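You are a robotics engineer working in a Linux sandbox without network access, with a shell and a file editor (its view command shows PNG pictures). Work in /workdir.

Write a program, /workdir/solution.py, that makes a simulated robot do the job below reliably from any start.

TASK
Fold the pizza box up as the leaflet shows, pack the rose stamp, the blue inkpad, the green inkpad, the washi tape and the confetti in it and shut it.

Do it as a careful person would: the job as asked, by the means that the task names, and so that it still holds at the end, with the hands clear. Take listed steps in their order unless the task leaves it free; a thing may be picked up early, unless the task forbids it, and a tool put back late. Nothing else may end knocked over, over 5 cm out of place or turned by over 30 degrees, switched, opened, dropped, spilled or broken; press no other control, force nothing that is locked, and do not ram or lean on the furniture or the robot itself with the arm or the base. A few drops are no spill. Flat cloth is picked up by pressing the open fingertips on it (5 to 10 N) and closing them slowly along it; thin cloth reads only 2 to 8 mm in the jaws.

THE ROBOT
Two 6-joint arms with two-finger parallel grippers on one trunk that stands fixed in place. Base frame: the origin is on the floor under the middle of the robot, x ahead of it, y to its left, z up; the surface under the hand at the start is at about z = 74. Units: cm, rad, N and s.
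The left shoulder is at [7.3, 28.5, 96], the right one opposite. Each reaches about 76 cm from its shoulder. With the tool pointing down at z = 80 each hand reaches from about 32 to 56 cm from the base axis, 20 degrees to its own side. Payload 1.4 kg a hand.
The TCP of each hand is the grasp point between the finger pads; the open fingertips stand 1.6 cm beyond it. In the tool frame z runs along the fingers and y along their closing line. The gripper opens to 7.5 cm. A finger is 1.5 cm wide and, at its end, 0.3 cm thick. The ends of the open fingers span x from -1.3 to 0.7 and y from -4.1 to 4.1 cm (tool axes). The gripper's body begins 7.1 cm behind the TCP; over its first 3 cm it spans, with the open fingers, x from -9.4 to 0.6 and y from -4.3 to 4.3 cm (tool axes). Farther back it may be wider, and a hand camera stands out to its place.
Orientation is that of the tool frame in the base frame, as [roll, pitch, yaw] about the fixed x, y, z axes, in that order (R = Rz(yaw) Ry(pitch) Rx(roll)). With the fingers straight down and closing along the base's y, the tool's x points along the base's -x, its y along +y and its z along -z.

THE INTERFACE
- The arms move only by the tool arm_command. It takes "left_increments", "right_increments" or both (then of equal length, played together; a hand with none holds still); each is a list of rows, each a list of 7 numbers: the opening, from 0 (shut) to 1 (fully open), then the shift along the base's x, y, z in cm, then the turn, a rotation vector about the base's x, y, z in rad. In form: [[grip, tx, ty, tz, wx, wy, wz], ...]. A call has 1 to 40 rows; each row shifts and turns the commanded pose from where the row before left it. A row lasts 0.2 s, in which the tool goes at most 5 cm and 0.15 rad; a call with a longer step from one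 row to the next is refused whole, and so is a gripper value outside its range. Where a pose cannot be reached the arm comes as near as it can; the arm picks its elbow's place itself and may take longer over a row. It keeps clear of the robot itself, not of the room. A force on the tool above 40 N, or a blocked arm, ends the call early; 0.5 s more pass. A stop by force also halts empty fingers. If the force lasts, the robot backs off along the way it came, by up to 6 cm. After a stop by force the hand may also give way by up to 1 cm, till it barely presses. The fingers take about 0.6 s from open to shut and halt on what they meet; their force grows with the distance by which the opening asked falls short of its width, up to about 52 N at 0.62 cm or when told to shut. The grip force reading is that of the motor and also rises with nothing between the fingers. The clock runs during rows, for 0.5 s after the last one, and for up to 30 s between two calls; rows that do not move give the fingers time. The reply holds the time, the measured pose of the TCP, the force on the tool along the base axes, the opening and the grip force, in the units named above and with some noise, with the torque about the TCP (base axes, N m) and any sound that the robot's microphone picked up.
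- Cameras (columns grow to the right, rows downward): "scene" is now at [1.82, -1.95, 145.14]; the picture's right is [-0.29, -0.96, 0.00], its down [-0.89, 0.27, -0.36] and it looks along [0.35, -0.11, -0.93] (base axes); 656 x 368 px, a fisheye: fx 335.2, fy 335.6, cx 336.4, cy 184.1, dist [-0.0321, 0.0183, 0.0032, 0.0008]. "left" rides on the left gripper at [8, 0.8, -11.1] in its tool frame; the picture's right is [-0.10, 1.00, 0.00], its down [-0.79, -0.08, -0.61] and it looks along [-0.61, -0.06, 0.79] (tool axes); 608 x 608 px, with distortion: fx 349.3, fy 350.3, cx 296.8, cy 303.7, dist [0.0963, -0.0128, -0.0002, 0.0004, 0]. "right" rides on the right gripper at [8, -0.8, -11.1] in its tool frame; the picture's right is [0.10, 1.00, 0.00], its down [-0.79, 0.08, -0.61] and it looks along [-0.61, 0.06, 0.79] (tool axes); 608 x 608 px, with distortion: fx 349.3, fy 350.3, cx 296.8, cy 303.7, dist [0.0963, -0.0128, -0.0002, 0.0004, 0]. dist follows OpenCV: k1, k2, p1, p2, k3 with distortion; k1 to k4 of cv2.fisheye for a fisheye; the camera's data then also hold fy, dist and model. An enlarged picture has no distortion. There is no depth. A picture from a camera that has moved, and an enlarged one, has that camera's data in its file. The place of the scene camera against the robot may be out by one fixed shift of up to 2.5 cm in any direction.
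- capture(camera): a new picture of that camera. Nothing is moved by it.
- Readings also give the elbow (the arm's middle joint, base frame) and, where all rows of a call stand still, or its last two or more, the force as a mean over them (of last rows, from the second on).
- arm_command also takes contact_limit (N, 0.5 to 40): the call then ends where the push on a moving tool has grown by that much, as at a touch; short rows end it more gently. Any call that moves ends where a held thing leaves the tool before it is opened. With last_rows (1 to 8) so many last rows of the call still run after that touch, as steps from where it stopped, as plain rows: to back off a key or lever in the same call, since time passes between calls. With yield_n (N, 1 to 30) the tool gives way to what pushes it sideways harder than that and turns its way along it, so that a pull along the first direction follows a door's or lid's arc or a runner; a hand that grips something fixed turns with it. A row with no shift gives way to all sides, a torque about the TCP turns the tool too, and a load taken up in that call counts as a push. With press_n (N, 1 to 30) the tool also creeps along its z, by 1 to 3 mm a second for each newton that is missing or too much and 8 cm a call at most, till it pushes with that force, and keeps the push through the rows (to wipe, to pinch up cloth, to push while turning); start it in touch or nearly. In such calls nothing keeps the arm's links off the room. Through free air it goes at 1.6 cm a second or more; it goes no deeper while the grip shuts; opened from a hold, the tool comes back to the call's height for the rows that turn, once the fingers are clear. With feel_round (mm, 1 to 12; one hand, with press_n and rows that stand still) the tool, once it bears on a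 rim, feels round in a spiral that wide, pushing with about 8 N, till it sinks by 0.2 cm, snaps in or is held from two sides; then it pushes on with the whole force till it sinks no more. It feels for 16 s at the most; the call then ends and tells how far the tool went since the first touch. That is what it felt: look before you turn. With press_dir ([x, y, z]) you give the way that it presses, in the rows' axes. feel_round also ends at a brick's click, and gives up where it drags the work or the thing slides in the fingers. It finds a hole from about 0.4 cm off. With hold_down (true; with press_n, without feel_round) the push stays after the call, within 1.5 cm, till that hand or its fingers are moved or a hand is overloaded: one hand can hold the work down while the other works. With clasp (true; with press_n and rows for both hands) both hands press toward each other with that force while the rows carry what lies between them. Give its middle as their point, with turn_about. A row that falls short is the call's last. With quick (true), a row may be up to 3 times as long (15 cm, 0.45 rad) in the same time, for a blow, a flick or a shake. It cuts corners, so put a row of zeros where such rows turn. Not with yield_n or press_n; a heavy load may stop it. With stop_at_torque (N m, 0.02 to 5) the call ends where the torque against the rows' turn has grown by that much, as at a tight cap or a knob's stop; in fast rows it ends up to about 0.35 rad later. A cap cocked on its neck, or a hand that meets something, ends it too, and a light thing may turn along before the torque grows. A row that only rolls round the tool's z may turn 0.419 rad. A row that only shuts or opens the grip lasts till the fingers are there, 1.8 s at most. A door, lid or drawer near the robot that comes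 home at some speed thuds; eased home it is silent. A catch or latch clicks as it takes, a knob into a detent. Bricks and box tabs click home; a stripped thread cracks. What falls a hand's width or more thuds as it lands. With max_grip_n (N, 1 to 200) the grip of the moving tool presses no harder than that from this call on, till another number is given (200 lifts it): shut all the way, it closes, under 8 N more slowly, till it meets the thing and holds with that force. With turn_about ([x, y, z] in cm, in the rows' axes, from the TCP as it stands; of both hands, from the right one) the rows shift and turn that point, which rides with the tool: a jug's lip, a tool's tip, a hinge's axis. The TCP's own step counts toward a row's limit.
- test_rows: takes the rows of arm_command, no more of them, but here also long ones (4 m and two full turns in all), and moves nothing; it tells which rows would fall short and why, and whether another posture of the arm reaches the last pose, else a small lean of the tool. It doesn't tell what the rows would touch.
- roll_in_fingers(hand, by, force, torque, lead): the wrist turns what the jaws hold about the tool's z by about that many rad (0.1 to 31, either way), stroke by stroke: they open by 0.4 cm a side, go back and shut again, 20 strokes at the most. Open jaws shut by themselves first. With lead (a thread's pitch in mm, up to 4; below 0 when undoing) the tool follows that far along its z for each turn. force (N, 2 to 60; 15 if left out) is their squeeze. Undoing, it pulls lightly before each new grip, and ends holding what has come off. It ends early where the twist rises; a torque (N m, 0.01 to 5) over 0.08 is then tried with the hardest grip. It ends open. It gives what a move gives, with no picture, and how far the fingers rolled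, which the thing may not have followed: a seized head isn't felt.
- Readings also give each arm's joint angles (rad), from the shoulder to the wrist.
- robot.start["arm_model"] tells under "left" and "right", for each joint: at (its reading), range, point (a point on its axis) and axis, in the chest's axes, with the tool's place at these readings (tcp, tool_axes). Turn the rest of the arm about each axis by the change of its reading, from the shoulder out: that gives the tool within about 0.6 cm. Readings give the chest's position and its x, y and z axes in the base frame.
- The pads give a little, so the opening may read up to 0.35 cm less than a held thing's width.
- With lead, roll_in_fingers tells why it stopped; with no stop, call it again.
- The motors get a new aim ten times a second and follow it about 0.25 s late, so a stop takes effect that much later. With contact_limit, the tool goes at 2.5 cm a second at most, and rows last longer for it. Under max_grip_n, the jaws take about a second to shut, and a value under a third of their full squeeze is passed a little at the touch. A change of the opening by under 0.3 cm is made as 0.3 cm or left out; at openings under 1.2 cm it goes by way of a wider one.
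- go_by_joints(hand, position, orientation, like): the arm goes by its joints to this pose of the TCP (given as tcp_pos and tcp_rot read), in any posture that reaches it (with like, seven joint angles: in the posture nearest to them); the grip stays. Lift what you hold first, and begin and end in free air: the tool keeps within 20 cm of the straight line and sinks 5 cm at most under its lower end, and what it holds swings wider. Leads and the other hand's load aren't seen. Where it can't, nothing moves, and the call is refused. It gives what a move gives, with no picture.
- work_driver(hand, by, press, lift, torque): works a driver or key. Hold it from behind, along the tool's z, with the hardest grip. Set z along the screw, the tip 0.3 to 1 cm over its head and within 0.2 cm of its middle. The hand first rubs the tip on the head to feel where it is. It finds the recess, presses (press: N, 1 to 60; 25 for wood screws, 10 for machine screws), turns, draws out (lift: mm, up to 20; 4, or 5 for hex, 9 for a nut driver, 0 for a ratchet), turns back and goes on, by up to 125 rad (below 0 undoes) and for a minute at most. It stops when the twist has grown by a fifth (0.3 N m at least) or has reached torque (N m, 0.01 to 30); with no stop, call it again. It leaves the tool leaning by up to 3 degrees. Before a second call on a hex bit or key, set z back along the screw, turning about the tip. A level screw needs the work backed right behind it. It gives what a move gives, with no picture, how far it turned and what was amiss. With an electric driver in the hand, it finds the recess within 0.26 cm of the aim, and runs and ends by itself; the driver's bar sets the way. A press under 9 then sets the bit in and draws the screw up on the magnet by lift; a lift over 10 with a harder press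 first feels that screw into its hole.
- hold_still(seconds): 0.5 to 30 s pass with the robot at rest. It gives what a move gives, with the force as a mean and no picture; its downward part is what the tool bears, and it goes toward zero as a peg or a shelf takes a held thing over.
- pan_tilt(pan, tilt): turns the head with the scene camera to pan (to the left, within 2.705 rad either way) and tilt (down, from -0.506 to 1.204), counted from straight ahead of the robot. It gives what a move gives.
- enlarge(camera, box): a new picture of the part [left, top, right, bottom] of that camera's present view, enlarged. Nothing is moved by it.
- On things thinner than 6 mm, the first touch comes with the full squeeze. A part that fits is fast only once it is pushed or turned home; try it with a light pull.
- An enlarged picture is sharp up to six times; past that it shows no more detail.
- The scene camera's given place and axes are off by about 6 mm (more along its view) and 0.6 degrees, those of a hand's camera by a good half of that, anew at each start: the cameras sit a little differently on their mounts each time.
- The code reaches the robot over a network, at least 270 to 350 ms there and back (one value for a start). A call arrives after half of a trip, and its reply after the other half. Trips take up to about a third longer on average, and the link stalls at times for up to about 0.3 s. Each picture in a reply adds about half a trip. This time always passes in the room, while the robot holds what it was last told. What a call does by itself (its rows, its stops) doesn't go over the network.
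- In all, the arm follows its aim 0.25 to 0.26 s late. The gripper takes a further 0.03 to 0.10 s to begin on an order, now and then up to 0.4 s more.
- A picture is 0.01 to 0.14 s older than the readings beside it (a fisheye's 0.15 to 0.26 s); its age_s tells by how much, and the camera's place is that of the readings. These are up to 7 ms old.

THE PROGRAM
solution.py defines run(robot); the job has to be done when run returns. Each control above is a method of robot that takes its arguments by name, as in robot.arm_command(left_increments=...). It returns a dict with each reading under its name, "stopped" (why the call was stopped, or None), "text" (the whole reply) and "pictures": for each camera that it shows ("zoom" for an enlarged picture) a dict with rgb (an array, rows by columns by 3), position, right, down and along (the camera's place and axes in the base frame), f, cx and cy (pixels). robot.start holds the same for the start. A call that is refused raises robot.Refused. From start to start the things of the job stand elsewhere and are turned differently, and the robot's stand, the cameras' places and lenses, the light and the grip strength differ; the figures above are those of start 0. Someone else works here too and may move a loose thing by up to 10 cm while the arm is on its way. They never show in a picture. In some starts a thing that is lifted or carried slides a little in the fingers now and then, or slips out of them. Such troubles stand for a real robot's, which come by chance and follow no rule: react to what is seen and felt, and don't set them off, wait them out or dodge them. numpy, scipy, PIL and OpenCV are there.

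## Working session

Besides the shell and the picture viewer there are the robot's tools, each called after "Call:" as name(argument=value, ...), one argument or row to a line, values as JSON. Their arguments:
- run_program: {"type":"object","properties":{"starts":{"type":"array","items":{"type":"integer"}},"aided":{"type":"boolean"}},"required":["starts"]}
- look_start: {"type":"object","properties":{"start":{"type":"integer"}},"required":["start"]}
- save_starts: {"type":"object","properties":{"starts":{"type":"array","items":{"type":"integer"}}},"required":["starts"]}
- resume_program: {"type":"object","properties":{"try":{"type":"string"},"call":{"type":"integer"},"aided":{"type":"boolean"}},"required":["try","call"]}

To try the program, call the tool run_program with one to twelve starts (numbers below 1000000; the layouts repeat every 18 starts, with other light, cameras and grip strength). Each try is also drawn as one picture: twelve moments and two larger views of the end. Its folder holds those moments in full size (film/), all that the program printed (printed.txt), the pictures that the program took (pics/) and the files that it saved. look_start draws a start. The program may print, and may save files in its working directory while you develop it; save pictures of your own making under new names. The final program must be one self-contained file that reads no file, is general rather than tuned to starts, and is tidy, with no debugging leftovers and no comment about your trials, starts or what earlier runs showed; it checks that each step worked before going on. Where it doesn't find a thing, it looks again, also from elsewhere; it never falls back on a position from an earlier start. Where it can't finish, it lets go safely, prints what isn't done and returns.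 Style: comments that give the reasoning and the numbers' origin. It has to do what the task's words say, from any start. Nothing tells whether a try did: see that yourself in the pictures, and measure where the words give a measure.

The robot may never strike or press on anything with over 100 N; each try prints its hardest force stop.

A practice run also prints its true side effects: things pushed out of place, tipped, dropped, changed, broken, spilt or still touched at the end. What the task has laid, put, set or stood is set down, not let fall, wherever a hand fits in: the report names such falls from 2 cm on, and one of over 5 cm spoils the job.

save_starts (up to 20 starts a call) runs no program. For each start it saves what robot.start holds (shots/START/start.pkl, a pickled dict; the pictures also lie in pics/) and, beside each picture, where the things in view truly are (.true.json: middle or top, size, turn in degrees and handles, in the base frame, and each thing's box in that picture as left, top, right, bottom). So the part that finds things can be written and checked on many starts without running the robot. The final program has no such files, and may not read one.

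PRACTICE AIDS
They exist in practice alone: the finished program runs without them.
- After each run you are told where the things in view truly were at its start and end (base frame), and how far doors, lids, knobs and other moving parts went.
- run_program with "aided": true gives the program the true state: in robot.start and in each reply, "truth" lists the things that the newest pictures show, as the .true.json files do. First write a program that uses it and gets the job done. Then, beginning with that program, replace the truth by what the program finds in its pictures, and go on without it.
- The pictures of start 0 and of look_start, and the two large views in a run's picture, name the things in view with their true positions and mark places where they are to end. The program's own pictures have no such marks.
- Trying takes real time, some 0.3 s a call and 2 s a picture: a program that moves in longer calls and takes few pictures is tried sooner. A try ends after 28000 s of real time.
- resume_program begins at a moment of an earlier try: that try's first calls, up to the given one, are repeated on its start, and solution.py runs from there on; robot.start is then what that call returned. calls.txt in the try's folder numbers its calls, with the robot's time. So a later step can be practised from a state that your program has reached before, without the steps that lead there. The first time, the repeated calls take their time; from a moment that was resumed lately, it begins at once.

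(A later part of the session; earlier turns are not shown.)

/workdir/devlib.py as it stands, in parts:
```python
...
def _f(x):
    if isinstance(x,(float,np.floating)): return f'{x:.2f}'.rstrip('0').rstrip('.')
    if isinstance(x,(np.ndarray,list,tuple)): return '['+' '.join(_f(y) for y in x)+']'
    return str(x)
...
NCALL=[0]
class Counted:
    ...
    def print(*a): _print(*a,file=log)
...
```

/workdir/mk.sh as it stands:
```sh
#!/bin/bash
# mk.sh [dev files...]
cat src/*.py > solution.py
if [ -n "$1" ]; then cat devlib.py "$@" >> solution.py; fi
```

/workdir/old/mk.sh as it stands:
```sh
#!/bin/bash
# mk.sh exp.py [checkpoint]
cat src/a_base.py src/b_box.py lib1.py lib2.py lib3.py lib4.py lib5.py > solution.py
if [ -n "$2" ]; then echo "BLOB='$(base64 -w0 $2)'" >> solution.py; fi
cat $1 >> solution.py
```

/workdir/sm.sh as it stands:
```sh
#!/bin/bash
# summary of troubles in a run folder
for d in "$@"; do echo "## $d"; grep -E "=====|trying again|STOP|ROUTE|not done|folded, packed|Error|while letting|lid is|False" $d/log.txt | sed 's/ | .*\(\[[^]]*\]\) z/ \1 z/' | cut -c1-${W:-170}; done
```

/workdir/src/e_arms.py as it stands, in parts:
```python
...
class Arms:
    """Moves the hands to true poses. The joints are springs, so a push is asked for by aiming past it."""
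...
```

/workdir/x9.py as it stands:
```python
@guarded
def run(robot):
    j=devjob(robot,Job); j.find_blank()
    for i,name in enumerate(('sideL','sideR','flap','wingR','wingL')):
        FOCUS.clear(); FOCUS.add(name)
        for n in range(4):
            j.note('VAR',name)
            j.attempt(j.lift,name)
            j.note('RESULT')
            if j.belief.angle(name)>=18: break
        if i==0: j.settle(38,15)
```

Call:
run_program(
  starts=[0],
  aided=true,
)

```text
start 0: the program ran to its end; ended at 28 s after 15 calls; force stops 0; side effects: none; picture: runs/094_start0/film.png
truly, at the start (base frame, cm): pizza box middle [31.7, 3.2, 74.1], turned -16.0 degrees; rose stamp middle [39.5, -20.6, 75.4], turned -85.0 degrees; pizza box inside top [31.8, 3.3, 74.2], turned -16.0 degrees; blue inkpad middle [46.7, -20.4, 75.3], turned -94.0 degrees; green inkpad middle [46.7, -27.6, 75.3], turned -86.0 degrees; washi tape middle [39.5, -27.7, 75.3], turned -90.0 degrees; confetti middle [32.3, -24.0, 75.4], turned -90.0 degrees; pizza box front wall middle [29.0, -6.1, 74.1], turned to -0.0 degrees (shut 90.0, open 0.0); pizza box left side middle [21.4, 6.2, 74.1], turned to -0.0 degrees (shut 90.0, open 0.0); pizza box left front ear middle [18.8, -3.1, 74.1], turned to -0.0 degrees (shut 90.0, open 0.0); pizza box wall top middle [28.2, -8.8, 74.1], turned to -0.0 degrees (shut 90.0, open 0.0); pizza box inner wall middle [27.5, -11.5, 74.1], turned to -0.0 degrees (shut 90.0, open 0.0); pizza box back wall middle [34.4, 12.5, 74.1], turned to -0.0 degrees (shut 90.0, open 0.0); pizza box left back ear middle [24.1, 15.4, 74.1], turned to 0.0 degrees (shut 90.0, open 0.0); pizza box right side middle [42.0, 0.2, 74.1], turned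 to -0.0 degrees (shut 90.0, open 0.0); pizza box right front ear middle [39.3, -9.1, 74.1], turned to -0.0 degrees (shut 90.0, open 0.0)
truly, at the end (base frame, cm): pizza box middle [31.7, 3.2, 74.1], turned -16.0 degrees; rose stamp middle [39.5, -20.6, 75.4], turned -85.0 degrees; pizza box inside top [31.8, 3.3, 74.2], turned -16.0 degrees; blue inkpad middle [46.7, -20.4, 75.3], turned -94.0 degrees; green inkpad middle [46.7, -27.6, 75.3], turned -86.0 degrees; washi tape middle [39.5, -27.7, 75.3], turned -90.0 degrees; confetti middle [32.3, -24.0, 75.4], turned -90.0 degrees; pizza box front wall middle [29.0, -6.1, 74.1], turned to -0.0 degrees (shut 90.0, open 0.0); pizza box left side middle [21.4, 6.2, 74.1], turned to -0.0 degrees (shut 90.0, open 0.0); pizza box left front ear middle [18.8, -3.1, 74.1], turned to -0.0 degrees (shut 90.0, open 0.0); pizza box wall top middle [28.2, -8.8, 74.1], turned to -0.0 degrees (shut 90.0, open 0.0); pizza box inner wall middle [27.5, -11.5, 74.1], turned to -0.0 degrees (shut 90.0, open 0.0); pizza box back wall middle [34.4, 12.5, 74.1], turned to -0.0 degrees (shut 90.0, open 0.0); pizza box left back ear middle [24.1, 15.4, 74.1], turned to 0.0 degrees (shut 90.0, open 0.0); pizza box right side middle [42.0, 0.2, 74.1], turned to -0.0 degrees (shut 90.0, open 0.0); pizza box right front ear middle [39.3, -9.1, 74.1], turned to -0.0 degrees (shut 90.0, open 0.0)
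truly, parts that move: pizza box front wall turns from 90 (shut) to 0 (open) degrees: -0 at the start, -0 to -0 on the way, -0 at the end; pizza box left side turns from 90 (shut) to 0 (open) degrees: -0 at the start, -0 to -0 on the way, -0 at the end; pizza box left front ear turns from 90 (shut) to 0 (open) degrees: -0 at the start, -0 to -0 on the way, -0 at the end; pizza box wall top turns from 90 (shut) to 0 (open) degrees: -0 at the start, -0 to -0 on the way, -0 at the end; pizza box inner wall turns from 90 (shut) to 0 (open) degrees: -0 at the start, -0 to -0 on the way, -0 at the end; pizza box back wall turns from 90 (shut) to 0 (open) degrees: -0 at the start, -0 to -0 on the way, -0 at the end; pizza box left back ear turns from 90 (shut) to 0 (open) degrees: 0 at the start, 0 to 0 on the way, 0 at the end; pizza box right side turns from 90 (shut) to 0 (open) degrees: -0 at the start, -0 to -0 on the way, -0 at the end
a [31.08, -30.11, 96.42] [3.133, -0.002, -3.131] None [] 2.0
into body [18.04, -29.96, 93.24] [3.133, 0.0, -3.131] None ["right hand out of reach, approached as far as the arm can: row 4 (row 4: the arm would meet the robot's body; short by 2.8 cm and 0.0 rad)"] 3.6
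still [18.06, -29.99, 93.23] [3.133, 0.001, -3.133] None [] 5.2
back [37.89, -30.52, 98.18] [3.135, 0.009, -3.131] None [] 7.6
pitch [37.9, -30.45, 98.05] [3.13, -0.119, -3.129] None ['right hand out of reach, approached as far as the arm can: row 2 (row 2: joint 4 at its end (1 is at the shoulder); short by 0.1 cm and 0.122 rad)'] 8.9
back [37.93, -30.31, 98.03] [3.142, 0.595, -3.13] None [] 11.6
far [63.68, -30.53, 98.44] [3.14, 0.618, -3.127] None ["right hand out of reach, approached as far as the arm can: row 7 (row 7: the arm can't take that pose from this posture; short by 2.6 cm and 0.0 rad)"] 13.9
back [23.72, -30.25, 98.08] [-3.138, 0.602, -3.133] None [] 17.5
same [23.73, -30.26, 98.09] [-3.136, 0.602, -3.131] None [] 18.5
still [23.72, -30.25, 98.08] [-3.138, 0.602, -3.131] None [] 20.0
same [23.72, -30.25, 98.08] [-3.138, 0.602, -3.131] None [] 21.1
still [23.72, -30.25, 98.08] [-3.138, 0.602, -3.131] None [] 22.6
go [33.95, -26.0, 99.99] [3.129, 0.002, 3.138] None [] 24.3
time: 24.3
left_tcp_pos: [27.44, 1.36, 95.27]
left_tcp_rot: [-3.14, 0.011, 3.14]
left_contact_force: [0.3, 0.1, 1.0]
left_torque: [0.01, -0.02, -0.03]
left_finger_gap: 7.51
left_finger_force: 0.0
left_joint angles: [0.84, 0.436, 0.0, 1.396, 1.299, 1.578, 0.838]
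left_elbow: [14.82, 20.19, 119.91]
right_tcp_pos: [33.95, -26.0, 99.99]
right_tcp_rot: [3.129, 0.002, 3.138]
right_contact_force: [-2.0, 0.3, -0.7]
right_torque: [0.01, -0.04, 0.04]
right_finger_gap: 7.51
right_finger_force: 0.1
right_joint angles: [0.117, 0.204, 0.0, 1.52, 1.414, 1.559, 0.12]
right_elbow: [13.29, -29.11, 121.9]
chest position: [0.01, 0.01, 96.01]
chest axes: [[1.0, 0.0001, 0.0], [-0.0001, 1.0, 0.0], [0.0, 0.0, 1.0]]
head pan, tilt: [-0.295, 1.201]
still [34.03, -26.0, 99.99] [3.131, 0.003, 3.14] None [] 25.9
y+9 [33.9, -16.99, 100.13] [3.126, 0.002, -3.141] None [] 27.9
```

```bash
cd /workdir; cut -c1-330 runs/094_start0/printed.txt
```

```text
a [31.08, -30.11, 96.42] [3.133, -0.002, -3.131] None [] 2.0
into body [18.04, -29.96, 93.24] [3.133, 0.0, -3.131] None ["right hand out of reach, approached as far as the arm can: row 4 (row 4: the arm would meet the robot's body; short by 2.8 cm and 0.0 rad)"] 3.6
still [18.06, -29.99, 93.23] [3.133, 0.001, -3.133] None [] 5.2
back [37.89, -30.52, 98.18] [3.135, 0.009, -3.131] None [] 7.6
pitch [37.9, -30.45, 98.05] [3.13, -0.119, -3.129] None ['right hand out of reach, approached as far as the arm can: row 2 (row 2: joint 4 at its end (1 is at the shoulder); short by 0.1 cm and 0.122 rad)'] 8.9
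back [37.93, -30.31, 98.03] [3.142, 0.595, -3.13] None [] 11.6
far [63.68, -30.53, 98.44] [3.14, 0.618, -3.127] None ["right hand out of reach, approached as far as the arm can: row 7 (row 7: the arm can't take that pose from this posture; short by 2.6 cm and 0.0 rad)"] 13.9
back [23.72, -30.25, 98.08] [-3.138, 0.602, -3.133] None [] 17.5
same [23.73, -30.26, 98.09] [-3.136, 0.602, -3.131] None [] 18.5
still [23.72, -30.25, 98.08] [-3.138, 0.602, -3.131] None [] 20.0
same [23.72, -30.25, 98.08] [-3.138, 0.602, -3.131] None [] 21.1
still [23.72, -30.25, 98.08] [-3.138, 0.602, -3.131] None [] 22.6
go [33.95, -26.0, 99.99] [3.129, 0.002, 3.138] None [] 24.3
time: 24.3
left_tcp_pos: [27.44, 1.36, 95.27]
left_tcp_rot: [-3.14, 0.011, 3.14]
left_contact_force: [0.3, 0.1, 1.0]
left_torque: [0.01, -0.02, -0.03]
left_finger_gap: 7.51
left_finger_force: 0.0
left_joint angles: [0.84, 0.436, 0.0, 1.396, 1.299, 1.578, 0.838]
left_elbow: [14.82, 20.19, 119.91]
right_tcp_pos: [33.95, -26.0, 99.99]
right_tcp_rot: [3.129, 0.002, 3.138]
right_contact_force: [-2.0, 0.3, -0.7]
right_torque: [0.01, -0.04, 0.04]
right_finger_gap: 7.51
right_finger_force: 0.1
right_joint angles: [0.117, 0.204, 0.0, 1.52, 1.414, 1.559, 0.12]
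right_elbow: [13.29, -29.11, 121.9]
chest position: [0.01, 0.01, 96.01]
chest axes: [[1.0, 0.0001, 0.0], [-0.0001, 1.0, 0.0], [0.0, 0.0, 1.0]]
head pan, tilt: [-0.295, 1.201]
still [34.03, -26.0, 99.99] [3.131, 0.003, 3.14] None [] 25.9
y+9 [33.9, -16.99, 100.13] [3.126, 0.002, -3.141] None [] 27.9
```

```bash
cd /workdir; sed -n 64,76p runs/093_start12/calls.txt | cut -c1-420; grep -h "held thing" runs/08[5-9]_start*/calls.txt | sed 's/.*stopped/stopped/; s/[0-9]\+/N/g' | cut -c1-260 | sort | uniq -c | sort -rn | head
```

```text
64 150.2 s capture
65 151.9 s arm_command
66 154.4 s arm_command
67 155.7 s arm_command
68 162.7 s arm_command
69 164.8 s arm_command
70 167.6 s arm_command
71 169.5 s arm_command
72 174.9 s arm_command
73 175.3 s enlarge
74 178.3 s arm_command
75 178.7 s capture
76 180.0 s arm_command
```

```bash
cd /workdir; cat > x10.py <<'E'
_p2=Arms.play
def _lplay(s,tracks,*a,**k):
    try: return _p2(s,tracks,*a,**k)
    finally:
        import inspect as I
        h='left'; print('   ',NCALL[0],I.stack()[2].function,'sent-q',_f(s.sent[h]-s.posture[h].q),'bias',_f(s.bias[h]),'q',_f(s.posture[h].q),'J',_f(s.reply['left_joint angles']),s.reply['stopped'])
Arms.play=_lplay
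E
./mk.sh x10.py x9.py
```

```text
(no output)
```

Call:
run_program(
  starts=[12],
  aided=true,
)

```text
start 12: the program ran to its end; ended at 336 s after 143 calls; force stops 2, the hardest at 48 N; side effects: none; picture: runs/095_start12/film.png
truly, at the start (base frame, cm): pizza box middle [31.8, 14.5, 74.1], turned -19.0 degrees; rose stamp middle [44.3, -18.0, 75.4], turned -176.0 degrees; pizza box inside top [31.9, 14.6, 74.2], turned -19.0 degrees; blue inkpad middle [44.3, -25.2, 75.3], turned 175.0 degrees; green inkpad middle [37.1, -25.1, 75.3], turned -178.0 degrees; washi tape middle [37.2, -17.9, 75.3], turned 179.0 degrees; confetti middle [41.1, -10.8, 75.4], turned 179.0 degrees; pizza box front wall middle [28.7, 5.3, 74.1], turned to -0.0 degrees (shut 90.0, open 0.0); pizza box wall top middle [27.8, 2.6, 74.1], turned to -0.0 degrees (shut 90.0, open 0.0); pizza box inner wall middle [26.9, -0.1, 74.1], turned to -0.0 degrees (shut 90.0, open 0.0); pizza box left front ear middle [18.6, 8.7, 74.1], turned to -0.0 degrees (shut 90.0, open 0.0); pizza box left side middle [21.7, 17.9, 74.1], turned to -0.0 degrees (shut 90.0, open 0.0); pizza box right front ear middle [38.8, 1.8, 74.1], turned to -0.0 degrees (shut 90.0, open 0.0); gift goods tray middle [40.9, -18.0, 74.6], turned 179.0 degrees; pizza box right side middle [42.0, 11.0, 74.1], turned to -0.0 degrees (shut 90.0, open 0.0); pizza box back wall middle [34.9, 23.6, 74.1], turned to -0.0 degrees (shut 90.0, open 0.0)
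truly, at the end (base frame, cm): pizza box middle [33.0, 16.5, 74.1], turned -28.0 degrees; rose stamp middle [44.3, -18.0, 75.4], turned -176.0 degrees; pizza box inside top [33.1, 16.7, 74.3], turned -28.0 degrees; blue inkpad middle [44.3, -25.2, 75.3], turned 175.0 degrees; green inkpad middle [37.1, -25.1, 75.3], turned -178.0 degrees; washi tape middle [37.2, -17.9, 75.3], turned 179.0 degrees; confetti middle [41.1, -10.8, 75.4], turned 179.0 degrees; pizza box left lid wing middle [33.9, 37.9, 75.1], turned to 28.9 degrees (shut 90.0, open 0.0); pizza box left back ear middle [28.2, 30.1, 74.1], turned to 0.1 degrees (shut 90.0, open 0.0); pizza box lid flap middle [46.0, 40.5, 75.3], turned to 32.3 degrees (shut 90.0, open 0.0); folded cream t-shirt middle [51.2, -45.5, 77.1], turned -89.0 degrees; pizza box lid middle [42.0, 33.1, 74.1], turned to 0.0 degrees (shut 90.0, open 0.0); folded cream t-shirt middle [51.5, -45.1, 75.0], turned -91.0 degrees; pizza box left side middle [23.6, 21.6, 74.1], turned to 0.3 degrees (shut 90.0, open 0.0); pizza box back wall middle [37.6, 25.0, 74.1], turned to -0.0 degrees (shut 90.0, open 0.0); pizza box right lid wing middle [50.5, 28.9, 74.9], turned to 24.8 degrees (shut 90.0, open 0.0)
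truly, parts that move: pizza box front wall turns from 90 (shut) to 0 (open) degrees: -0 at the start, -0 to 0.4 on the way, 0.1 at the end; pizza box wall top turns from 90 (shut) to 0 (open) degrees: -0 at the start, -0 to -0 on the way, -0 at the end; pizza box inner wall turns from 90 (shut) to 0 (open) degrees: -0 at the start, -0 to -0 on the way, -0 at the end; pizza box left front ear turns from 90 (shut) to 0 (open) degrees: -0 at the start, -0 to -0 on the way, -0 at the end; pizza box left side turns from 90 (shut) to 0 (open) degrees: -0 at the start, -0 to 0.3 on the way, 0.3 at the end; pizza box right front ear turns from 90 (shut) to 0 (open) degrees: -0 at the start, -0 to -0 on the way, -0 at the end; pizza box right side turns from 90 (shut) to 0 (open) degrees: -0 at the start, -0 to 52.4 on the way, 24.7 at the end; pizza box back wall turns from 90 (shut) to 0 (open) degrees: -0 at the start, -0.2 to 0.2 on the way, -0 at the end
```

```bash
cd /workdir; grep -E "sent-q|VAR" runs/095_start12/log.txt | cut -c1-190 | sed -n 8,70p
```

```text
    18 look_round sent-q [0 -0.01 -0 0 -0 0.01] bias [-0 0 -0 0 0 -0] q [-0.82 -0.04 1.78 1.18 1.55 -0.06] J [-0.82 -0.04 0 1.78 1.18 1.55 -0.07] None
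    20 get_bearings sent-q [0 -0.01 -0 0 -0 0] bias [-0 0 -0 0 0 -0] q [-0.82 -0.04 1.78 1.18 1.55 -0.06] J [-0.82 -0.04 0 1.78 1.18 1.55 -0.06] None
    21 survey sent-q [0 0 -0 0 -0 -0] bias [-0 0 -0 0 0 -0] q [-0.83 -0.04 1.78 1.18 1.55 -0.07] J [-0.83 -0.04 0 1.78 1.18 1.55 -0.07] None
49/26 VAR sideL | sideL=-0 [31.8 14.5 -19] z74.1
    27 hover sent-q [0.06 -0 0.03 -0.02 -0.01 -0.05] bias [-0 0 -0 0 0 -0] q [0.66 -0.13 2.59 0.55 1.39 -1.17] J [0.66 -0.13 0 2.59 0.55 1.39 -1.16] None
    28 inspect sent-q [-0.01 0.02 -0.02 0.01 0 0.01] bias [-0 0 -0 0 0 -0] q [-0.82 -0.05 1.8 1.17 1.55 -0.08] J [-0.82 -0.05 0 1.8 1.17 1.55 -0.08] None
61/29 VAR sideL | sideL=-0 [31.8 14.5 -19] z74.1
    30 hover sent-q [0.11 0 0.05 -0.04 0.01 -0.06] bias [-0 0 -0 0 0 -0] q [0.79 -0.01 2.49 0.61 1.58 -0.98] J [0.79 -0.01 0 2.49 0.61 1.58 -0.98] None
    31 inspect sent-q [-0.01 -0 -0.01 0 -0.01 0] bias [-0 0 -0 0 0 -0] q [-0.82 -0.04 1.78 1.18 1.56 -0.07] J [-0.82 -0.04 0 1.78 1.18 1.56 -0.07] None
72/32 VAR sideL | sideL=-0 [31.8 14.5 -19] z74.1
    33 hover sent-q [0.01 -0 0.02 -0.02 -0.01 0.01] bias [-0 0 -0 0 0 -0] q [0.24 -0.08 2.65 0.54 1.36 1.45] J [0.24 -0.08 0 2.65 0.54 1.36 1.45] None
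    35 land sent-q [0.01 0.25 0.09 -0.33 -0.01 0.01] bias [0 0 0 -0 -0 0] q [0.24 -0.08 2.66 0.54 1.36 1.45] J [0.24 -0.08 0 2.66 0.54 1.36 1.45] None
    36 inspect sent-q [-0.01 -0 -0 0 0 -0.01] bias [0 0 0 -0 -0 0] q [-0.81 -0.03 1.78 1.17 1.55 -0.07] J [-0.81 -0.03 0 1.78 1.17 1.55 -0.07] None
80/37 VAR sideL | sideL=-0 [31.8 14.5 -19] z74.1
    38 hover sent-q [0.02 -0 0.02 -0.01 -0 0.03] bias [0 0 0 -0 -0 0] q [0.05 0.07 2.64 0.51 1.15 1.23] J [0.05 0.07 0 2.64 0.51 1.15 1.23] None
    39 inspect sent-q [0 0 -0.01 0 0.01 0] bias [0 0 0 -0 -0 0] q [-0.82 -0.05 1.79 1.17 1.55 -0.08] J [-0.83 -0.05 0 1.79 1.17 1.55 -0.08] None
87/40 VAR sideR |  [31.8 14.5 -19] z74.1
    41 hover sent-q [-0 0.01 -0.01 -0 0.01 -0] bias [0 0 0 -0 -0 0] q [0.39 0.65 1.63 0.88 1.56 1.61] J [0.39 0.65 0 1.62 0.88 1.56 1.61] None
    43 land sent-q [-0.01 0.01 -0.01 0.01 0.01 -0.01] bias [-0 0 -0 -0 0 -0] q [0.39 0.74 1.69 0.72 1.56 1.61] J [0.39 0.74 0 1.69 0.72 1.56 1.61] None
    44 land sent-q [-0 0.03 0 -0.01 0.02 -0] bias [-0 0 -0 -0 0 -0] q [0.39 0.77 1.69 0.7 1.56 1.61] J [0.39 0.77 0 1.69 0.7 1.56 1.61] None
    45 land sent-q [-0.01 0.09 0.04 -0.04 0.09 0] bias [-0 0 -0 -0 0 -0] q [0.39 0.78 1.69 0.69 1.57 1.6] J [0.39 0.78 0 1.69 0.69 1.56 1.6] None
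    46 lift sent-q [-0 0.09 0.03 -0.03 0.09 0] bias [-0 0 -0 -0 0 -0] q [0.39 0.77 1.69 0.69 1.56 1.6] J [0.39 0.77 0 1.69 0.69 1.56 1.6] None
    47 lift sent-q [-0 0.08 0.06 0.24 0.07 -0.05] bias [-0 0 -0 -0 0 -0] q [0.41 0.47 2.35 -0.13 1.59 1.6] J [0.41 0.47 0 2.35 -0.13 1.58 1.6] None
    48 lift sent-q [-0 0.01 0.01 0.02 0.01 -0.01] bias [-0 0 -0 -0 0 -0] q [0.41 0.46 2.37 -0.18 1.59 1.61] J [0.41 0.46 0 2.37 -0.18 1.59 1.61] None
    49 lift sent-q [-0.01 0.01 -0.01 0 -0 -0] bias [-0 0 -0 -0 0 -0] q [0.4 0.41 1.95 0.52 1.58 1.61] J [0.4 0.41 0 1.95 0.52 1.57 1.61] None
    50 inspect sent-q [-0 0 -0.01 0.01 -0.01 0] bias [-0 0 -0 -0 0 -0] q [-0.83 -0.05 1.79 1.17 1.55 -0.09] J [-0.83 -0.04 0 1.79 1.17 1.55 -0.09] None
115/51 VAR sideR | sideR=12 [32 14.5 -19] z74.1
    52 hover sent-q [-0 0 -0.01 -0 0.01 -0] bias [-0 0 -0 -0 0 -0] q [0.39 0.66 1.61 0.88 1.55 1.61] J [0.39 0.66 0 1.61 0.88 1.55 1.61] None
    54 land sent-q [-0 0.01 -0.01 0.01 0.01 -0] bias [-0 0 -0 -0 0 -0] q [0.39 0.75 1.68 0.73 1.56 1.6] J [0.39 0.75 0 1.68 0.73 1.56 1.6] None
    55 land sent-q [-0 0.03 0 -0.01 0.03 -0] bias [-0 0 -0 -0 0 -0] q [0.39 0.77 1.68 0.7 1.56 1.6] J [0.39 0.77 0 1.68 0.7 1.56 1.6] None
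    56 land sent-q [-0 0.09 0.03 -0.03 0.09 0] bias [-0 0 -0 -0 0 -0] q [0.39 0.78 1.68 0.69 1.57 1.6] J [0.39 0.78 0 1.68 0.69 1.56 1.6] None
    57 lift sent-q [-0.01 0.09 0.04 -0.04 0.09 0] bias [-0 0 -0 -0 0 -0] q [0.39 0.78 1.68 0.7 1.56 1.6] J [0.39 0.78 0 1.68 0.7 1.56 1.6] None
    58 lift sent-q [0 0 0 0 0 0] bias [-0 0 -0 -0 0 -0] q [0.4 0.47 2.34 -0.19 1.57 1.61] J [0.4 0.47 0 2.34 -0.18 1.57 1.61] stopped in row 6 (left hand): the force on the tool passed its l
    59 recover sent-q [-0 0 0.01 -0.02 -0 0] bias [-0 0 -0 -0 0 -0] q [0.4 0.46 2.33 -0.17 1.58 1.61] J [0.4 0.46 0 2.33 -0.17 1.58 1.61] None
    60 recover sent-q [-0 -0.01 -0.01 -0.05 -0.01 0.01] bias [-0 0 -0 -0 0 -0] q [0.4 0.24 2.28 0.16 1.58 1.6] J [0.4 0.24 0 2.28 0.16 1.58 1.6] None
    61 recover sent-q [-0 -0.01 -0.01 -0.05 -0.01 0.01] bias [-0 0 -0 -0 0 -0] q [0.4 0.24 2.28 0.16 1.58 1.6] J [0.4 0.24 0 2.28 0.16 1.58 1.6] None
    62 inspect sent-q [0.01 0.04 -0.09 0.07 -0.06 0.03] bias [-0 0 -0 -0 0 -0] q [-0.84 -0.08 1.86 1.11 1.61 -0.12] J [-0.84 -0.08 0 1.86 1.1 1.61 -0.12] None
143/63 VAR sideR | sideR=12 [31.7 14.6 -19] z74.1
    64 hover sent-q [-0 -0.01 -0.01 -0.03 -0.02 0.03] bias [-0 0 -0 -0 0 -0] q [0.29 0.69 1.65 0.88 1.38 1.47] J [0.29 0.69 0 1.65 0.88 1.38 1.47] None
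    66 hover sent-q [-0 -0.02 -0.01 -0.04 -0.03 0.03] bias [-0 -0 -0 -0.02 -0 0.02] q [0.29 0.69 1.65 0.86 1.37 1.5] J [0.29 0.69 0 1.65 0.86 1.37 1.5] None
    68 land sent-q [-0 -0.02 0.01 -0.04 -0.02 0.03] bias [-0 -0.01 -0.01 -0.03 -0.01 0.02] q [0.29 0.78 1.68 0.72 1.36 1.5] J [0.29 0.78 0 1.68 0.72 1.36 1.49] None
    69 land sent-q [-0 0.01 0.02 -0.07 0.02 0.03] bias [-0 -0.01 -0.01 -0.03 -0.01 0.02] q [0.29 0.8 1.68 0.7 1.37 1.49] J [0.29 0.8 0 1.68 0.7 1.37 1.49] None
    70 land sent-q [-0 0.07 0.05 -0.1 0.13 0.05] bias [-0 -0.01 -0.01 -0.03 -0.01 0.02] q [0.29 0.8 1.68 0.69 1.38 1.47] J [0.29 0.81 0 1.68 0.69 1.38 1.47] None
    71 lift sent-q [-0 0.07 0.05 -0.08 0.13 0.04] bias [-0 -0.01 -0.01 -0.03 -0.01 0.02] q [0.29 0.81 1.68 0.68 1.37 1.48] J [0.29 0.81 0 1.68 0.68 1.38 1.48] None
    72 lift sent-q [-0 0.06 0.06 0.19 0.08 -0.03] bias [-0 -0.01 -0.01 -0.03 -0.01 0.02] q [0.28 0.52 2.41 -0.35 1.33 1.48] J [0.28 0.52 0 2.41 -0.35 1.33 1.48] None
    73 lift sent-q [-0 0.01 0 -0.01 0 0.02] bias [-0 -0.01 -0.01 -0.03 -0.01 0.02] q [0.27 0.51 2.43 -0.39 1.33 1.49] J [0.27 0.51 0 2.43 -0.39 1.33 1.49] None
    74 lift sent-q [0.01 -0.01 -0.02 -0.03 -0.01 0.03] bias [-0 -0.01 -0.01 -0.03 -0.01 0.02] q [0.28 0.42 2 0.43 1.34 1.49] J [0.28 0.42 0 2 0.43 1.34 1.49] None
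    75 inspect sent-q [0.01 0.03 -0.08 0.07 -0.05 0.02] bias [-0 -0.01 -0.01 -0.03 -0.01 0.02] q [-0.84 -0.08 1.85 1.09 1.59 -0.09] J [-0.84 -0.08 0 1.85 1.08 1.59 -0.09] None
173/76 VAR flap | flap=0 [31.4 14.8 -19] z74.1
    77 hover sent-q [0.01 0.06 -0.14 0.13 -0.04 0.02] bias [-0 -0.01 -0.01 -0.03 -0.01 0.02] q [-0.27 0.56 1.79 0.69 1.56 -0.63] J [-0.27 0.56 0 1.79 0.69 1.56 -0.63] None
    79 land sent-q [0.01 0.05 -0.13 0.13 -0.04 0.02] bias [-0 0.04 -0.11 0.1 -0.02 0.02] q [-0.27 0.72 1.73 0.67 1.56 -0.64] J [-0.27 0.72 0 1.73 0.67 1.56 -0.64] None
    80 land sent-q [0.01 0.08 -0.12 0.1 -0.05 0.02] bias [-0 0.04 -0.11 0.1 -0.02 0.02] q [-0.27 0.74 1.74 0.65 1.56 -0.64] J [-0.27 0.74 0 1.74 0.65 1.56 -0.64] None
    81 land sent-q [0.01 0.13 -0.09 0.03 -0.06 0.02] bias [-0 0.04 -0.11 0.1 -0.02 0.02] q [-0.27 0.75 1.74 0.64 1.55 -0.64] J [-0.27 0.75 0 1.74 0.65 1.55 -0.64] None
    82 lift sent-q [0 0.13 -0.09 0.01 -0.04 0.01] bias [-0 0.04 -0.11 0.1 -0.02 0.02] q [-0.27 0.75 1.73 0.66 1.54 -0.63] J [-0.27 0.75 0 1.74 0.66 1.53 -0.64] None
    83 lift sent-q [-0 0.1 -0.05 0.1 -0.33 0.07] bias [-0 0.04 -0.11 0.1 -0.02 0.02] q [0.08 0.67 2.1 0.18 2.27 -0.36] J [0.08 0.67 0 2.09 0.18 2.27 -0.36] None
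    84 lift sent-q [-0.01 0.02 -0.1 0.11 -0.11 0.05] bias [-0 0.04 -0.11 0.1 -0.02 0.02] q [0.07 0.67 2.1 0.14 2.3 -0.41] J [0.07 0.67 0 2.1 0.13 2.3 -0.41] None
    85 lift sent-q [-0 0.05 -0.15 0.15 -0.05 0.03] bias [-0 0.04 -0.11 0.1 -0.02 0.02] q [-0.13 0.46 1.9 0.58 1.9 -0.54] J [-0.13 0.46 0 1.9 0.58 1.9 -0.54] None
    86 inspect sent-q [0.01 0.03 -0.08 0.06 -0.06 0.03] bias [-0 0.04 -0.11 0.1 -0.02 0.02] q [-0.84 -0.03 1.74 1.22 1.59 -0.09] J [-0.84 -0.03 0 1.74 1.22 1.59 -0.09] None
198/87 VAR flap | flap=19 [31.7 15.1 -20] z74.1
    88 hover sent-q [0.01 0.07 -0.16 0.14 -0.04 0.02] bias [-0 0.04 -0.11 0.1 -0.02 0.02] q [-0.27 0.63 1.67 0.83 1.55 -0.65] J [-0.27 0.63 0 1.67 0.82 1.55 -0.65] None
    90 land sent-q [0.01 0.06 -0.15 0.14 -0.04 0.02] bias [0 0.05 -0.15 0.13 -0.02 0.02] q [-0.27 0.74 1.68 0.71 1.55 -0.65] J [-0.27 0.74 0 1.68 0.7 1.55 -0.65] None
    91 land sent-q [0.01 0.07 -0.13 0.12 -0.05 0.02] bias [0 0.05 -0.15 0.13 -0.02 0.02] q [-0.27 0.77 1.69 0.67 1.55 -0.65] J [-0.27 0.77 0 1.69 0.67 1.55 -0.65] None
    92 land sent-q [0.01 0.13 -0.11 0.05 -0.06 0.02] bias [0 0.05 -0.15 0.13 -0.02 0.02] q [-0.27 0.78 1.69 0.67 1.55 -0.65] J [-0.27 0.78 0 1.69 0.67 1.55 -0.65] None
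```

```bash
cd /workdir; for s in 12 17 23 32; do echo "## $s"; grep -B4 -A4 "can't reach" runs/089_start$s/log.txt | cut -c1-200 | head -24; done; grep -h -B1 "missed the ear" runs/089_start*/log.txt | cut -c1-200; W=230 ./sm.sh runs/089_start* | grep -v "=====\|lid is\|folded, packed" | head -90
```

```text
## 12
224/97 pinch 0.18 -20 [-20] -12 | sideL=0 sideR=67 [32 14.3 -17] z74.1
232/102 settle [34.37 16.37 -0.03] 9.37 [36.5 16 0] 1.92 | sideL=0 sideR=67 [35.1 16.2 -2] z74.1
232/102 style sideR [1 0 0 -20 -20] 0.11 | sideL=0 sideR=67 [35.1 16.2 -2] z74.1
243/106 pinch 0.18 -20 [-20] 0 | sideL=0 sideR=67 [34.3 16.5 -2] z74.3
trying again: the left hand can't reach [48.8 16.  82.1]
255/113 angle sideR 26.87 | sideL=0 sideR=67 [35 16.2 -2] z74.1
255/113 settle [34.36 16.34 -0.02] 9.44 [36.5 16 0] 1.92 | sideL=0 sideR=67 [35 16.2 -2] z74.1
255/113 style sideR [1 0 0 -20 -20] 0.11 | sideL=0 sideR=67 [35 16.2 -2] z74.1
267/117 pinch 0.18 -20 [-20] 0 | sideL=0 sideR=66 [34.6 16.4 -1] z74.5
trying again: the left hand can't reach [48.8 16.  82.1]
279/124 angle sideR 28.04 | sideL=0 sideR=66 [35.2 16.1 -2] z74.1
279/124 settle [34.48 16.24 -0.02] 8.82 [36.5 16 0] 1.92 | sideL=0 sideR=66 [35.2 16.1 -2] z74.1
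279/124 style sideR [1 0 0 -20 -20] 0.11 | sideL=0 sideR=66 [35.2 16.1 -2] z74.1
291/128 pinch 0.18 -20 [-20] 0 | sideL=0 sideR=67 [34.6 16.3 -2] z74.3
trying again: the left hand can't reach [48.8 16.  82.1]
303/135 angle sideR 26.43 | sideL=0 sideR=67 [35.9 16 -1] z74.1
303/135 style sideR [-1 24 0 -20 38] 0.15 | sideL=0 sideR=67 [35.9 16 -1] z74.1
315/139 pinch 0.18 -20 [38] 24 | sideL=0 sideR=67 [35.7 16 0] z74.6
318/140 bent | sideL=1 sideR=129 [37.1 15.2 -1] z74.1
## 17
130/59 angle sideR 21.3 | sideL=0 sideR=60 [33.9 18.1 -10] z74.1
130/59 settle [33.06 18.45 -0.18] 281.9 [38 20.5 -0.04] 3.39 | sideL=0 sideR=60 [33.9 18.1 -10] z74.1
130/59 style sideR [1 -12 0 -20 -20] 0.16 | sideL=0 sideR=60 [33.9 18.1 -10] z74.1
140/63 pinch 0.16 -20 [-20] -12 | sideL=0 sideR=68 [33.1 18.1 -10] z74.2
trying again: the left hand can't reach [50.4 20.  82.4]
153/70 angle sideR 25.34 | sideL=1 sideR=68 [36.8 20.3 -3] z74.1
153/70 style sideR [1 -12 0 -20 38] 0.12 | sideL=1 sideR=68 [36.8 20.3 -3] z74.1
   see#16 left True [68 76 40] {'sideR': -6} [-1 0.4 -0.2]
163/74 pinch 0.16 -20 [38] -12 | sideL=1 sideR=66 [35.5 20.3 -3] z74.4
## 23
129/59 angle sideR 22.69 | sideL=0 sideR=56 [37.5 19.9 4] z74.1
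129/59 settle [36.77 20.56 0.08] 8.08 [38 18.25 -0.04] 1.2 | sideL=0 sideR=56 [37.5 19.9 4] z74.1
129/59 style sideR [1 -12 0 -20 -20] 0.18 | sideL=0 sideR=56 [37.5 19.9 4] z74.1
140/63 pinch 0.17 -20 [-20] -12 | sideL=0 sideR=68 [37.3 19.9 4] z74.2
trying again: the left hand can't reach [50.4 17.8 82.3]
152/70 angle sideR 27.89 | sideL=1 sideR=68 [37.3 18 -4] z74.1
152/70 style sideR [1 -12 0 -20 38] 0.13 | sideL=1 sideR=68 [37.3 18 -4] z74.1
163/74 pinch 0.17 -20 [38] -12 | sideL=1 sideR=67 [37.1 18 -3] z74.3
167/75 bent | sideL=1 sideR=127 [37.3 18.3 -4] z74.2
## 32
155/70 angle sideR 19.36 | sideR=50 sideL=0 [33.7 19.3 -8] z74.1
155/70 settle [33.71 20.14 -0.11] 244.33 [38 22 -0.04] 5.47 | sideR=50 sideL=0 [33.7 19.3 -8] z74.1
155/70 style sideR [1 0 0 -20 -20] 0.12 | sideR=50 sideL=0 [33.7 19.3 -8] z74.1
165/74 pinch 0.17 -20 [-20] 0 | sideR=68 sideL=0 [33.1 19.4 -8] z74.1
trying again: the left hand can't reach [50.4 21.5 82.4]
178/81 angle sideR 27.52 | sideR=68 sideL=1 [36.6 21.1 -5] z74.1
178/81 style sideR [1 -12 0 -20 38] 0.12 | sideR=68 sideL=1 [36.6 21.1 -5] z74.1
188/85 pinch 0.17 -20 [38] -12 | sideR=67 sideL=1 [35.8 21 -4] z74.2
192/86 bent | sideR=126 sideL=1 [35.8 21.2 -5] z74.2
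596/255 pinch ear 2.39 [-0.38 -0.14 -0.27] | earFL=88 earBL=88 earFR=10 earBR=88 [39.4 17.2 1] z74.1
trying again: the jaws missed the ear
--
636/272 pinch ear 1.24 [-0.02 -0.18 -0.12] | earFL=88 earBL=88 earFR=11 earBR=88 [39.3 17.2 0] z74.1
trying again: the jaws missed the ear
--
677/289 pinch ear 0.53 [0.33 -0.43 0.37] | earFL=88 earBL=88 earFR=12 earBR=88 [39.2 17.2 0] z74.1
trying again: the jaws missed the ear
## runs/089_start1
   see#114 scene False [106 276 6]  [-0.4 0.9 1.4]
   see#115 scene False [104 327 -16]  [-0.4 0.9 1.4]
   see#116 scene False [97 400 -45]  [-0.4 0.9 1.4]
   see#117 scene False [96 412 -50]  [-0.4 0.9 1.4]
## runs/089_start12
  STOP in move:985 < lift:1378 < crease:1485 < fold_sides:2310 rows 7 tip [42.5 11.22 75.56] z [0.36 -0.13 -0.92] F [0.6, 0.2, 0.2] q [0.38 0.52 2.18 0.02 1.58 1.63] call 88 []
trying again: stopped in row 5 (left hand): the force on the tool passed its limit at 40 N (the readings are from after the stop); the commanded pose is now the measured one
trying again: the left hand can't reach [48.8 16.  82.1]
trying again: the left hand can't reach [48.8 16.  82.1]
trying again: the left hand can't reach [48.8 16.  82.1]
  STOP in travel:1065 < hover:1272 < turn_ear:1578 < fold_ear:1604 rows 19 tip [31.29 5.78 84.43] z [0.02 -0.01 -1] F [-0.8, 1.9, -1.1] q [0.84 0.5 1.66 0.94 1.57 -0.62] call 279 ['left hand out of reach, approached as far as the 
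trying again: a pose is out of reach
   see#136 scene False [141 274 36]  [-0.4 0.6 -0.5]
   see#137 scene False [102 324 -14]  [-0.4 0.6 -0.5]
   see#138 scene False [105 383 -36]  [-0.4 0.6 -0.5]
   see#139 scene False [105 388 -40]  [-0.4 0.6 -0.5]
## runs/089_start16
trying again: the rose stamp is no longer where it was
   see#99 scene False [136 300 28]  [0.7 0.4 -0.2]
   see#100 scene False [137 319 22]  [0.7 0.4 -0.2]
   see#101 scene False [130 401 -14]  [0.7 0.4 -0.2]
   see#102 scene False [121 409 -25]  [0.7 0.4 -0.2]
## runs/089_start17
trying again: the left hand can't reach [50.4 20.  82.4]
  STOP in move:985 < take_edge:1409 < bend:1434 < crease:1487 rows 8 tip [27.4 36.56 74.97] z [0.34 0.01 -0.94] F [0.6, -0.1, 0.6] q [-0.11 0.05 2.93 -0.21 1.54 -1.63] call 362 []
trying again: stopped in row 8 (left hand): the force on the tool passed its limit at 40 N (the readings are from after the stop); the commanded pose is now the measured one
trying again: the blue inkpad is no longer where it was
   see#113 scene False [118 330 2]  [-0.4 1 1]
   see#114 scene False [121 370 -9]  [-0.4 1 1]
   see#115 scene False [116 390 -21]  [-0.4 1 1]
   see#116 scene False [100 409 -44]  [-0.4 1 1]
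## runs/089_start18
  STOP in move:985 < lift:1378 < crease:1485 < fold_sides:2310 rows 7 tip [42.36 -0.19 75.92] z [0.43 -0.16 -0.89] F [0.4, -0.2, -0.1] q [0.66 0.63 2.01 0.06 1.73 1.95] call 44 []
trying again: stopped in row 6 (left hand): the force on the tool passed its limit at 40 N (the readings are from after the stop); the commanded pose is now the measured one
  STOP in grip:989 < lift:1369 < crease:1485 < fold_sides:2310 rows 1 tip [28.7 17.57 74.22] z [0.04 0 -1] F [-0.2, 0.0, -0.7] q [0.66 0.42 2.32 0.39 1.61 -0.87] call 125 []
trying again: stopped in row 1 (left hand): the force on the tool passed its limit at 40 N (the readings are from after the stop); the commanded pose is now the measured one
trying again: the jaws missed the ear
trying again: the jaws missed the ear
trying again: the jaws missed the ear
trying again: the rose stamp is no longer where it was
   see#126 scene False [123 278 18]  [0.2 0.5 0.9]
   see#127 scene False [112 354 -17]  [0.2 0.5 0.9]
   see#128 scene False [114 357 -18]  [0.2 0.5 0.9]
   see#129 scene False [112 381 -30]  [0.2 0.5 0.9]
## runs/089_start2
  STOP in move:985 < lift:1378 < crease:1485 < fold_sides:2310 rows 7 tip [49.17 14.68 75.93] z [0.48 -0.03 -0.88] F [-0.2, 0.5, 1.0] q [0.27 0.59 2.1 -0.02 1.67 1.8] call 127 []
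trying again: stopped in row 7 (left hand): the force on the tool passed its limit at 40 N (the readings are from after the stop); the commanded pose is now the measured one
  STOP in move:985 < lift:1378 < crease:1485 < fold_back:1849 rows 9 tip [41.49 43.58 75.88] z [0.04 0.59 -0.8] F [0.9, -0.7, -0.1] q [-0.08 0.77 1.79 0.52 2.2 -0.18] call 304 []
trying again: stopped in row 9 (left hand): the force on the tool passed its limit at 40 N (the readings are from after the stop); the commanded pose is now the measured one
   see#110 scene False [137 299 30]  [-0.3 -0.4 -1.9]
   see#111 scene False [136 315 22]  [-0.3 -0.4 -1.9]
   see#112 scene False [135 397 -7]  [-0.3 -0.4 -1.9]
   see#113 scene False [127 406 -19]  [-0.3 -0.4 -1.9]
## runs/089_start23
trying again: the left hand can't reach [50.4 17.8 82.3]
   see#102 scene False [142 283 38]  [-0.4 0.8 0.6]
   see#103 scene False [136 320 20]  [-0.4 0.8 0.6]
   see#104 scene False [134 405 -11]  [-0.4 0.8 0.6]
   see#105 scene False [131 412 -17]  [-0.4 0.8 0.6]
## runs/089_start26
   see#4 right False [68 196 -8]  [-1.1 -0.9 -0.4]
   see#5 right False [70 196 -2]  [-1.1 -0.9 -0.4]
trying again: the right hand doesn't see the box where it should be
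   see#11 right False [68 195 -8]  [-1.2 -0.9 -0.3]
   see#12 right False [70 195 -2]  [-1.2 -0.9 -0.3]
trying again: the right hand doesn't see the box where it should be
   see#18 right False [62 195 -13]  [-1.3 -0.8 -0.3]
   see#19 right False [68 194 -4]  [-1.3 -0.8 -0.3]
trying again: the right hand doesn't see the box where it should be
   see#25 right False [49 186 -24]  [-1.3 -0.8 -0.3]
   see#26 right False [70 195 -3]  [-1.3 -0.8 -0.3]
trying again: the right hand doesn't see the box where it should be
the trouble keeps coming back; not done: finding the box, the side walls, the ears, the front wall, the wings, flap and back wall, packing, shutting the lid
## runs/089_start28
   see#122 scene False [106 256 13] {'back': -38, 'lid': -45} [0.4 0.4 0.3]
   see#123 scene False [127 341 5] {'back': -38, 'lid': -67} [0.4 0.4 0.3]
   see#124 scene False [110 393 -30] {'back': -43, 'lid': -89} [0.4 0.4 0.3]
   see#125 scene False [103 399 -38] {'back': -60, 'lid': -92} [0.4 0.4 0.3]
## runs/089_start3
  STOP in move:985 < lift:1378 < crease:1485 < fold_sides:2310 rows 7 tip [48.97 14.89 75.76] z [0.48 -0.03 -0.88] F [-0.1, -0.3, 0.2] q [0.3 0.6 2.1 0.01 1.69 1.82] call 138 []
trying again: stopped in row 6 (left hand): the force on the tool passed its limit at 40 N (the readings are from after the stop); the commanded pose is now the measured one
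  STOP in move:985 < nip:1464 < crease:1489 < fold_sides:2310 rows 6 tip [42.9 15.4 75.77] z [0.49 -0.05 -0.87] F [0.6, -0.3, -0.6] q [0.33 0.47 2.39 -0.15 1.7 1.84] call 181 []
trying again: stopped in row 5 (left hand): the force on the tool passed its limit at 40 N (the readings are from after the stop); the commanded pose is now the measured one
  STOP in move:985 < take_edge:1409 < bend:1434 < crease:1487 rows 8 tip [30.26 36.66 74.89] z [0.32 0.21 -0.92] F [-3.0, -0.6, 3.1] q [0.08 0.26 2.81 -0.17 1.82 -1.56] call 377 []
trying again: stopped in row 8 (left hand): the force on the tool passed its limit at 41 N (the readings are from after the stop); the commanded pose is now the measured one
  STOP in move:985 < lift:1378 < crease:1485 < fold_back:1851 rows 8 tip [48.12 35.7 75.44] z [0.45 0.01 -0.89] F [-0.4, -0.7, -1.0] q [-0.28 0.59 2.12 0.03 1.47 1.35] call 520 []
trying again: stopped in row 7 (left hand): the force on the tool passed its limit at 40 N (the readings are from after the stop); the commanded pose is now the measured one
the crease of the wingR doesn't hold; not done: the wings, flap and back wall, packing, shutting the lid
## runs/089_start32
```

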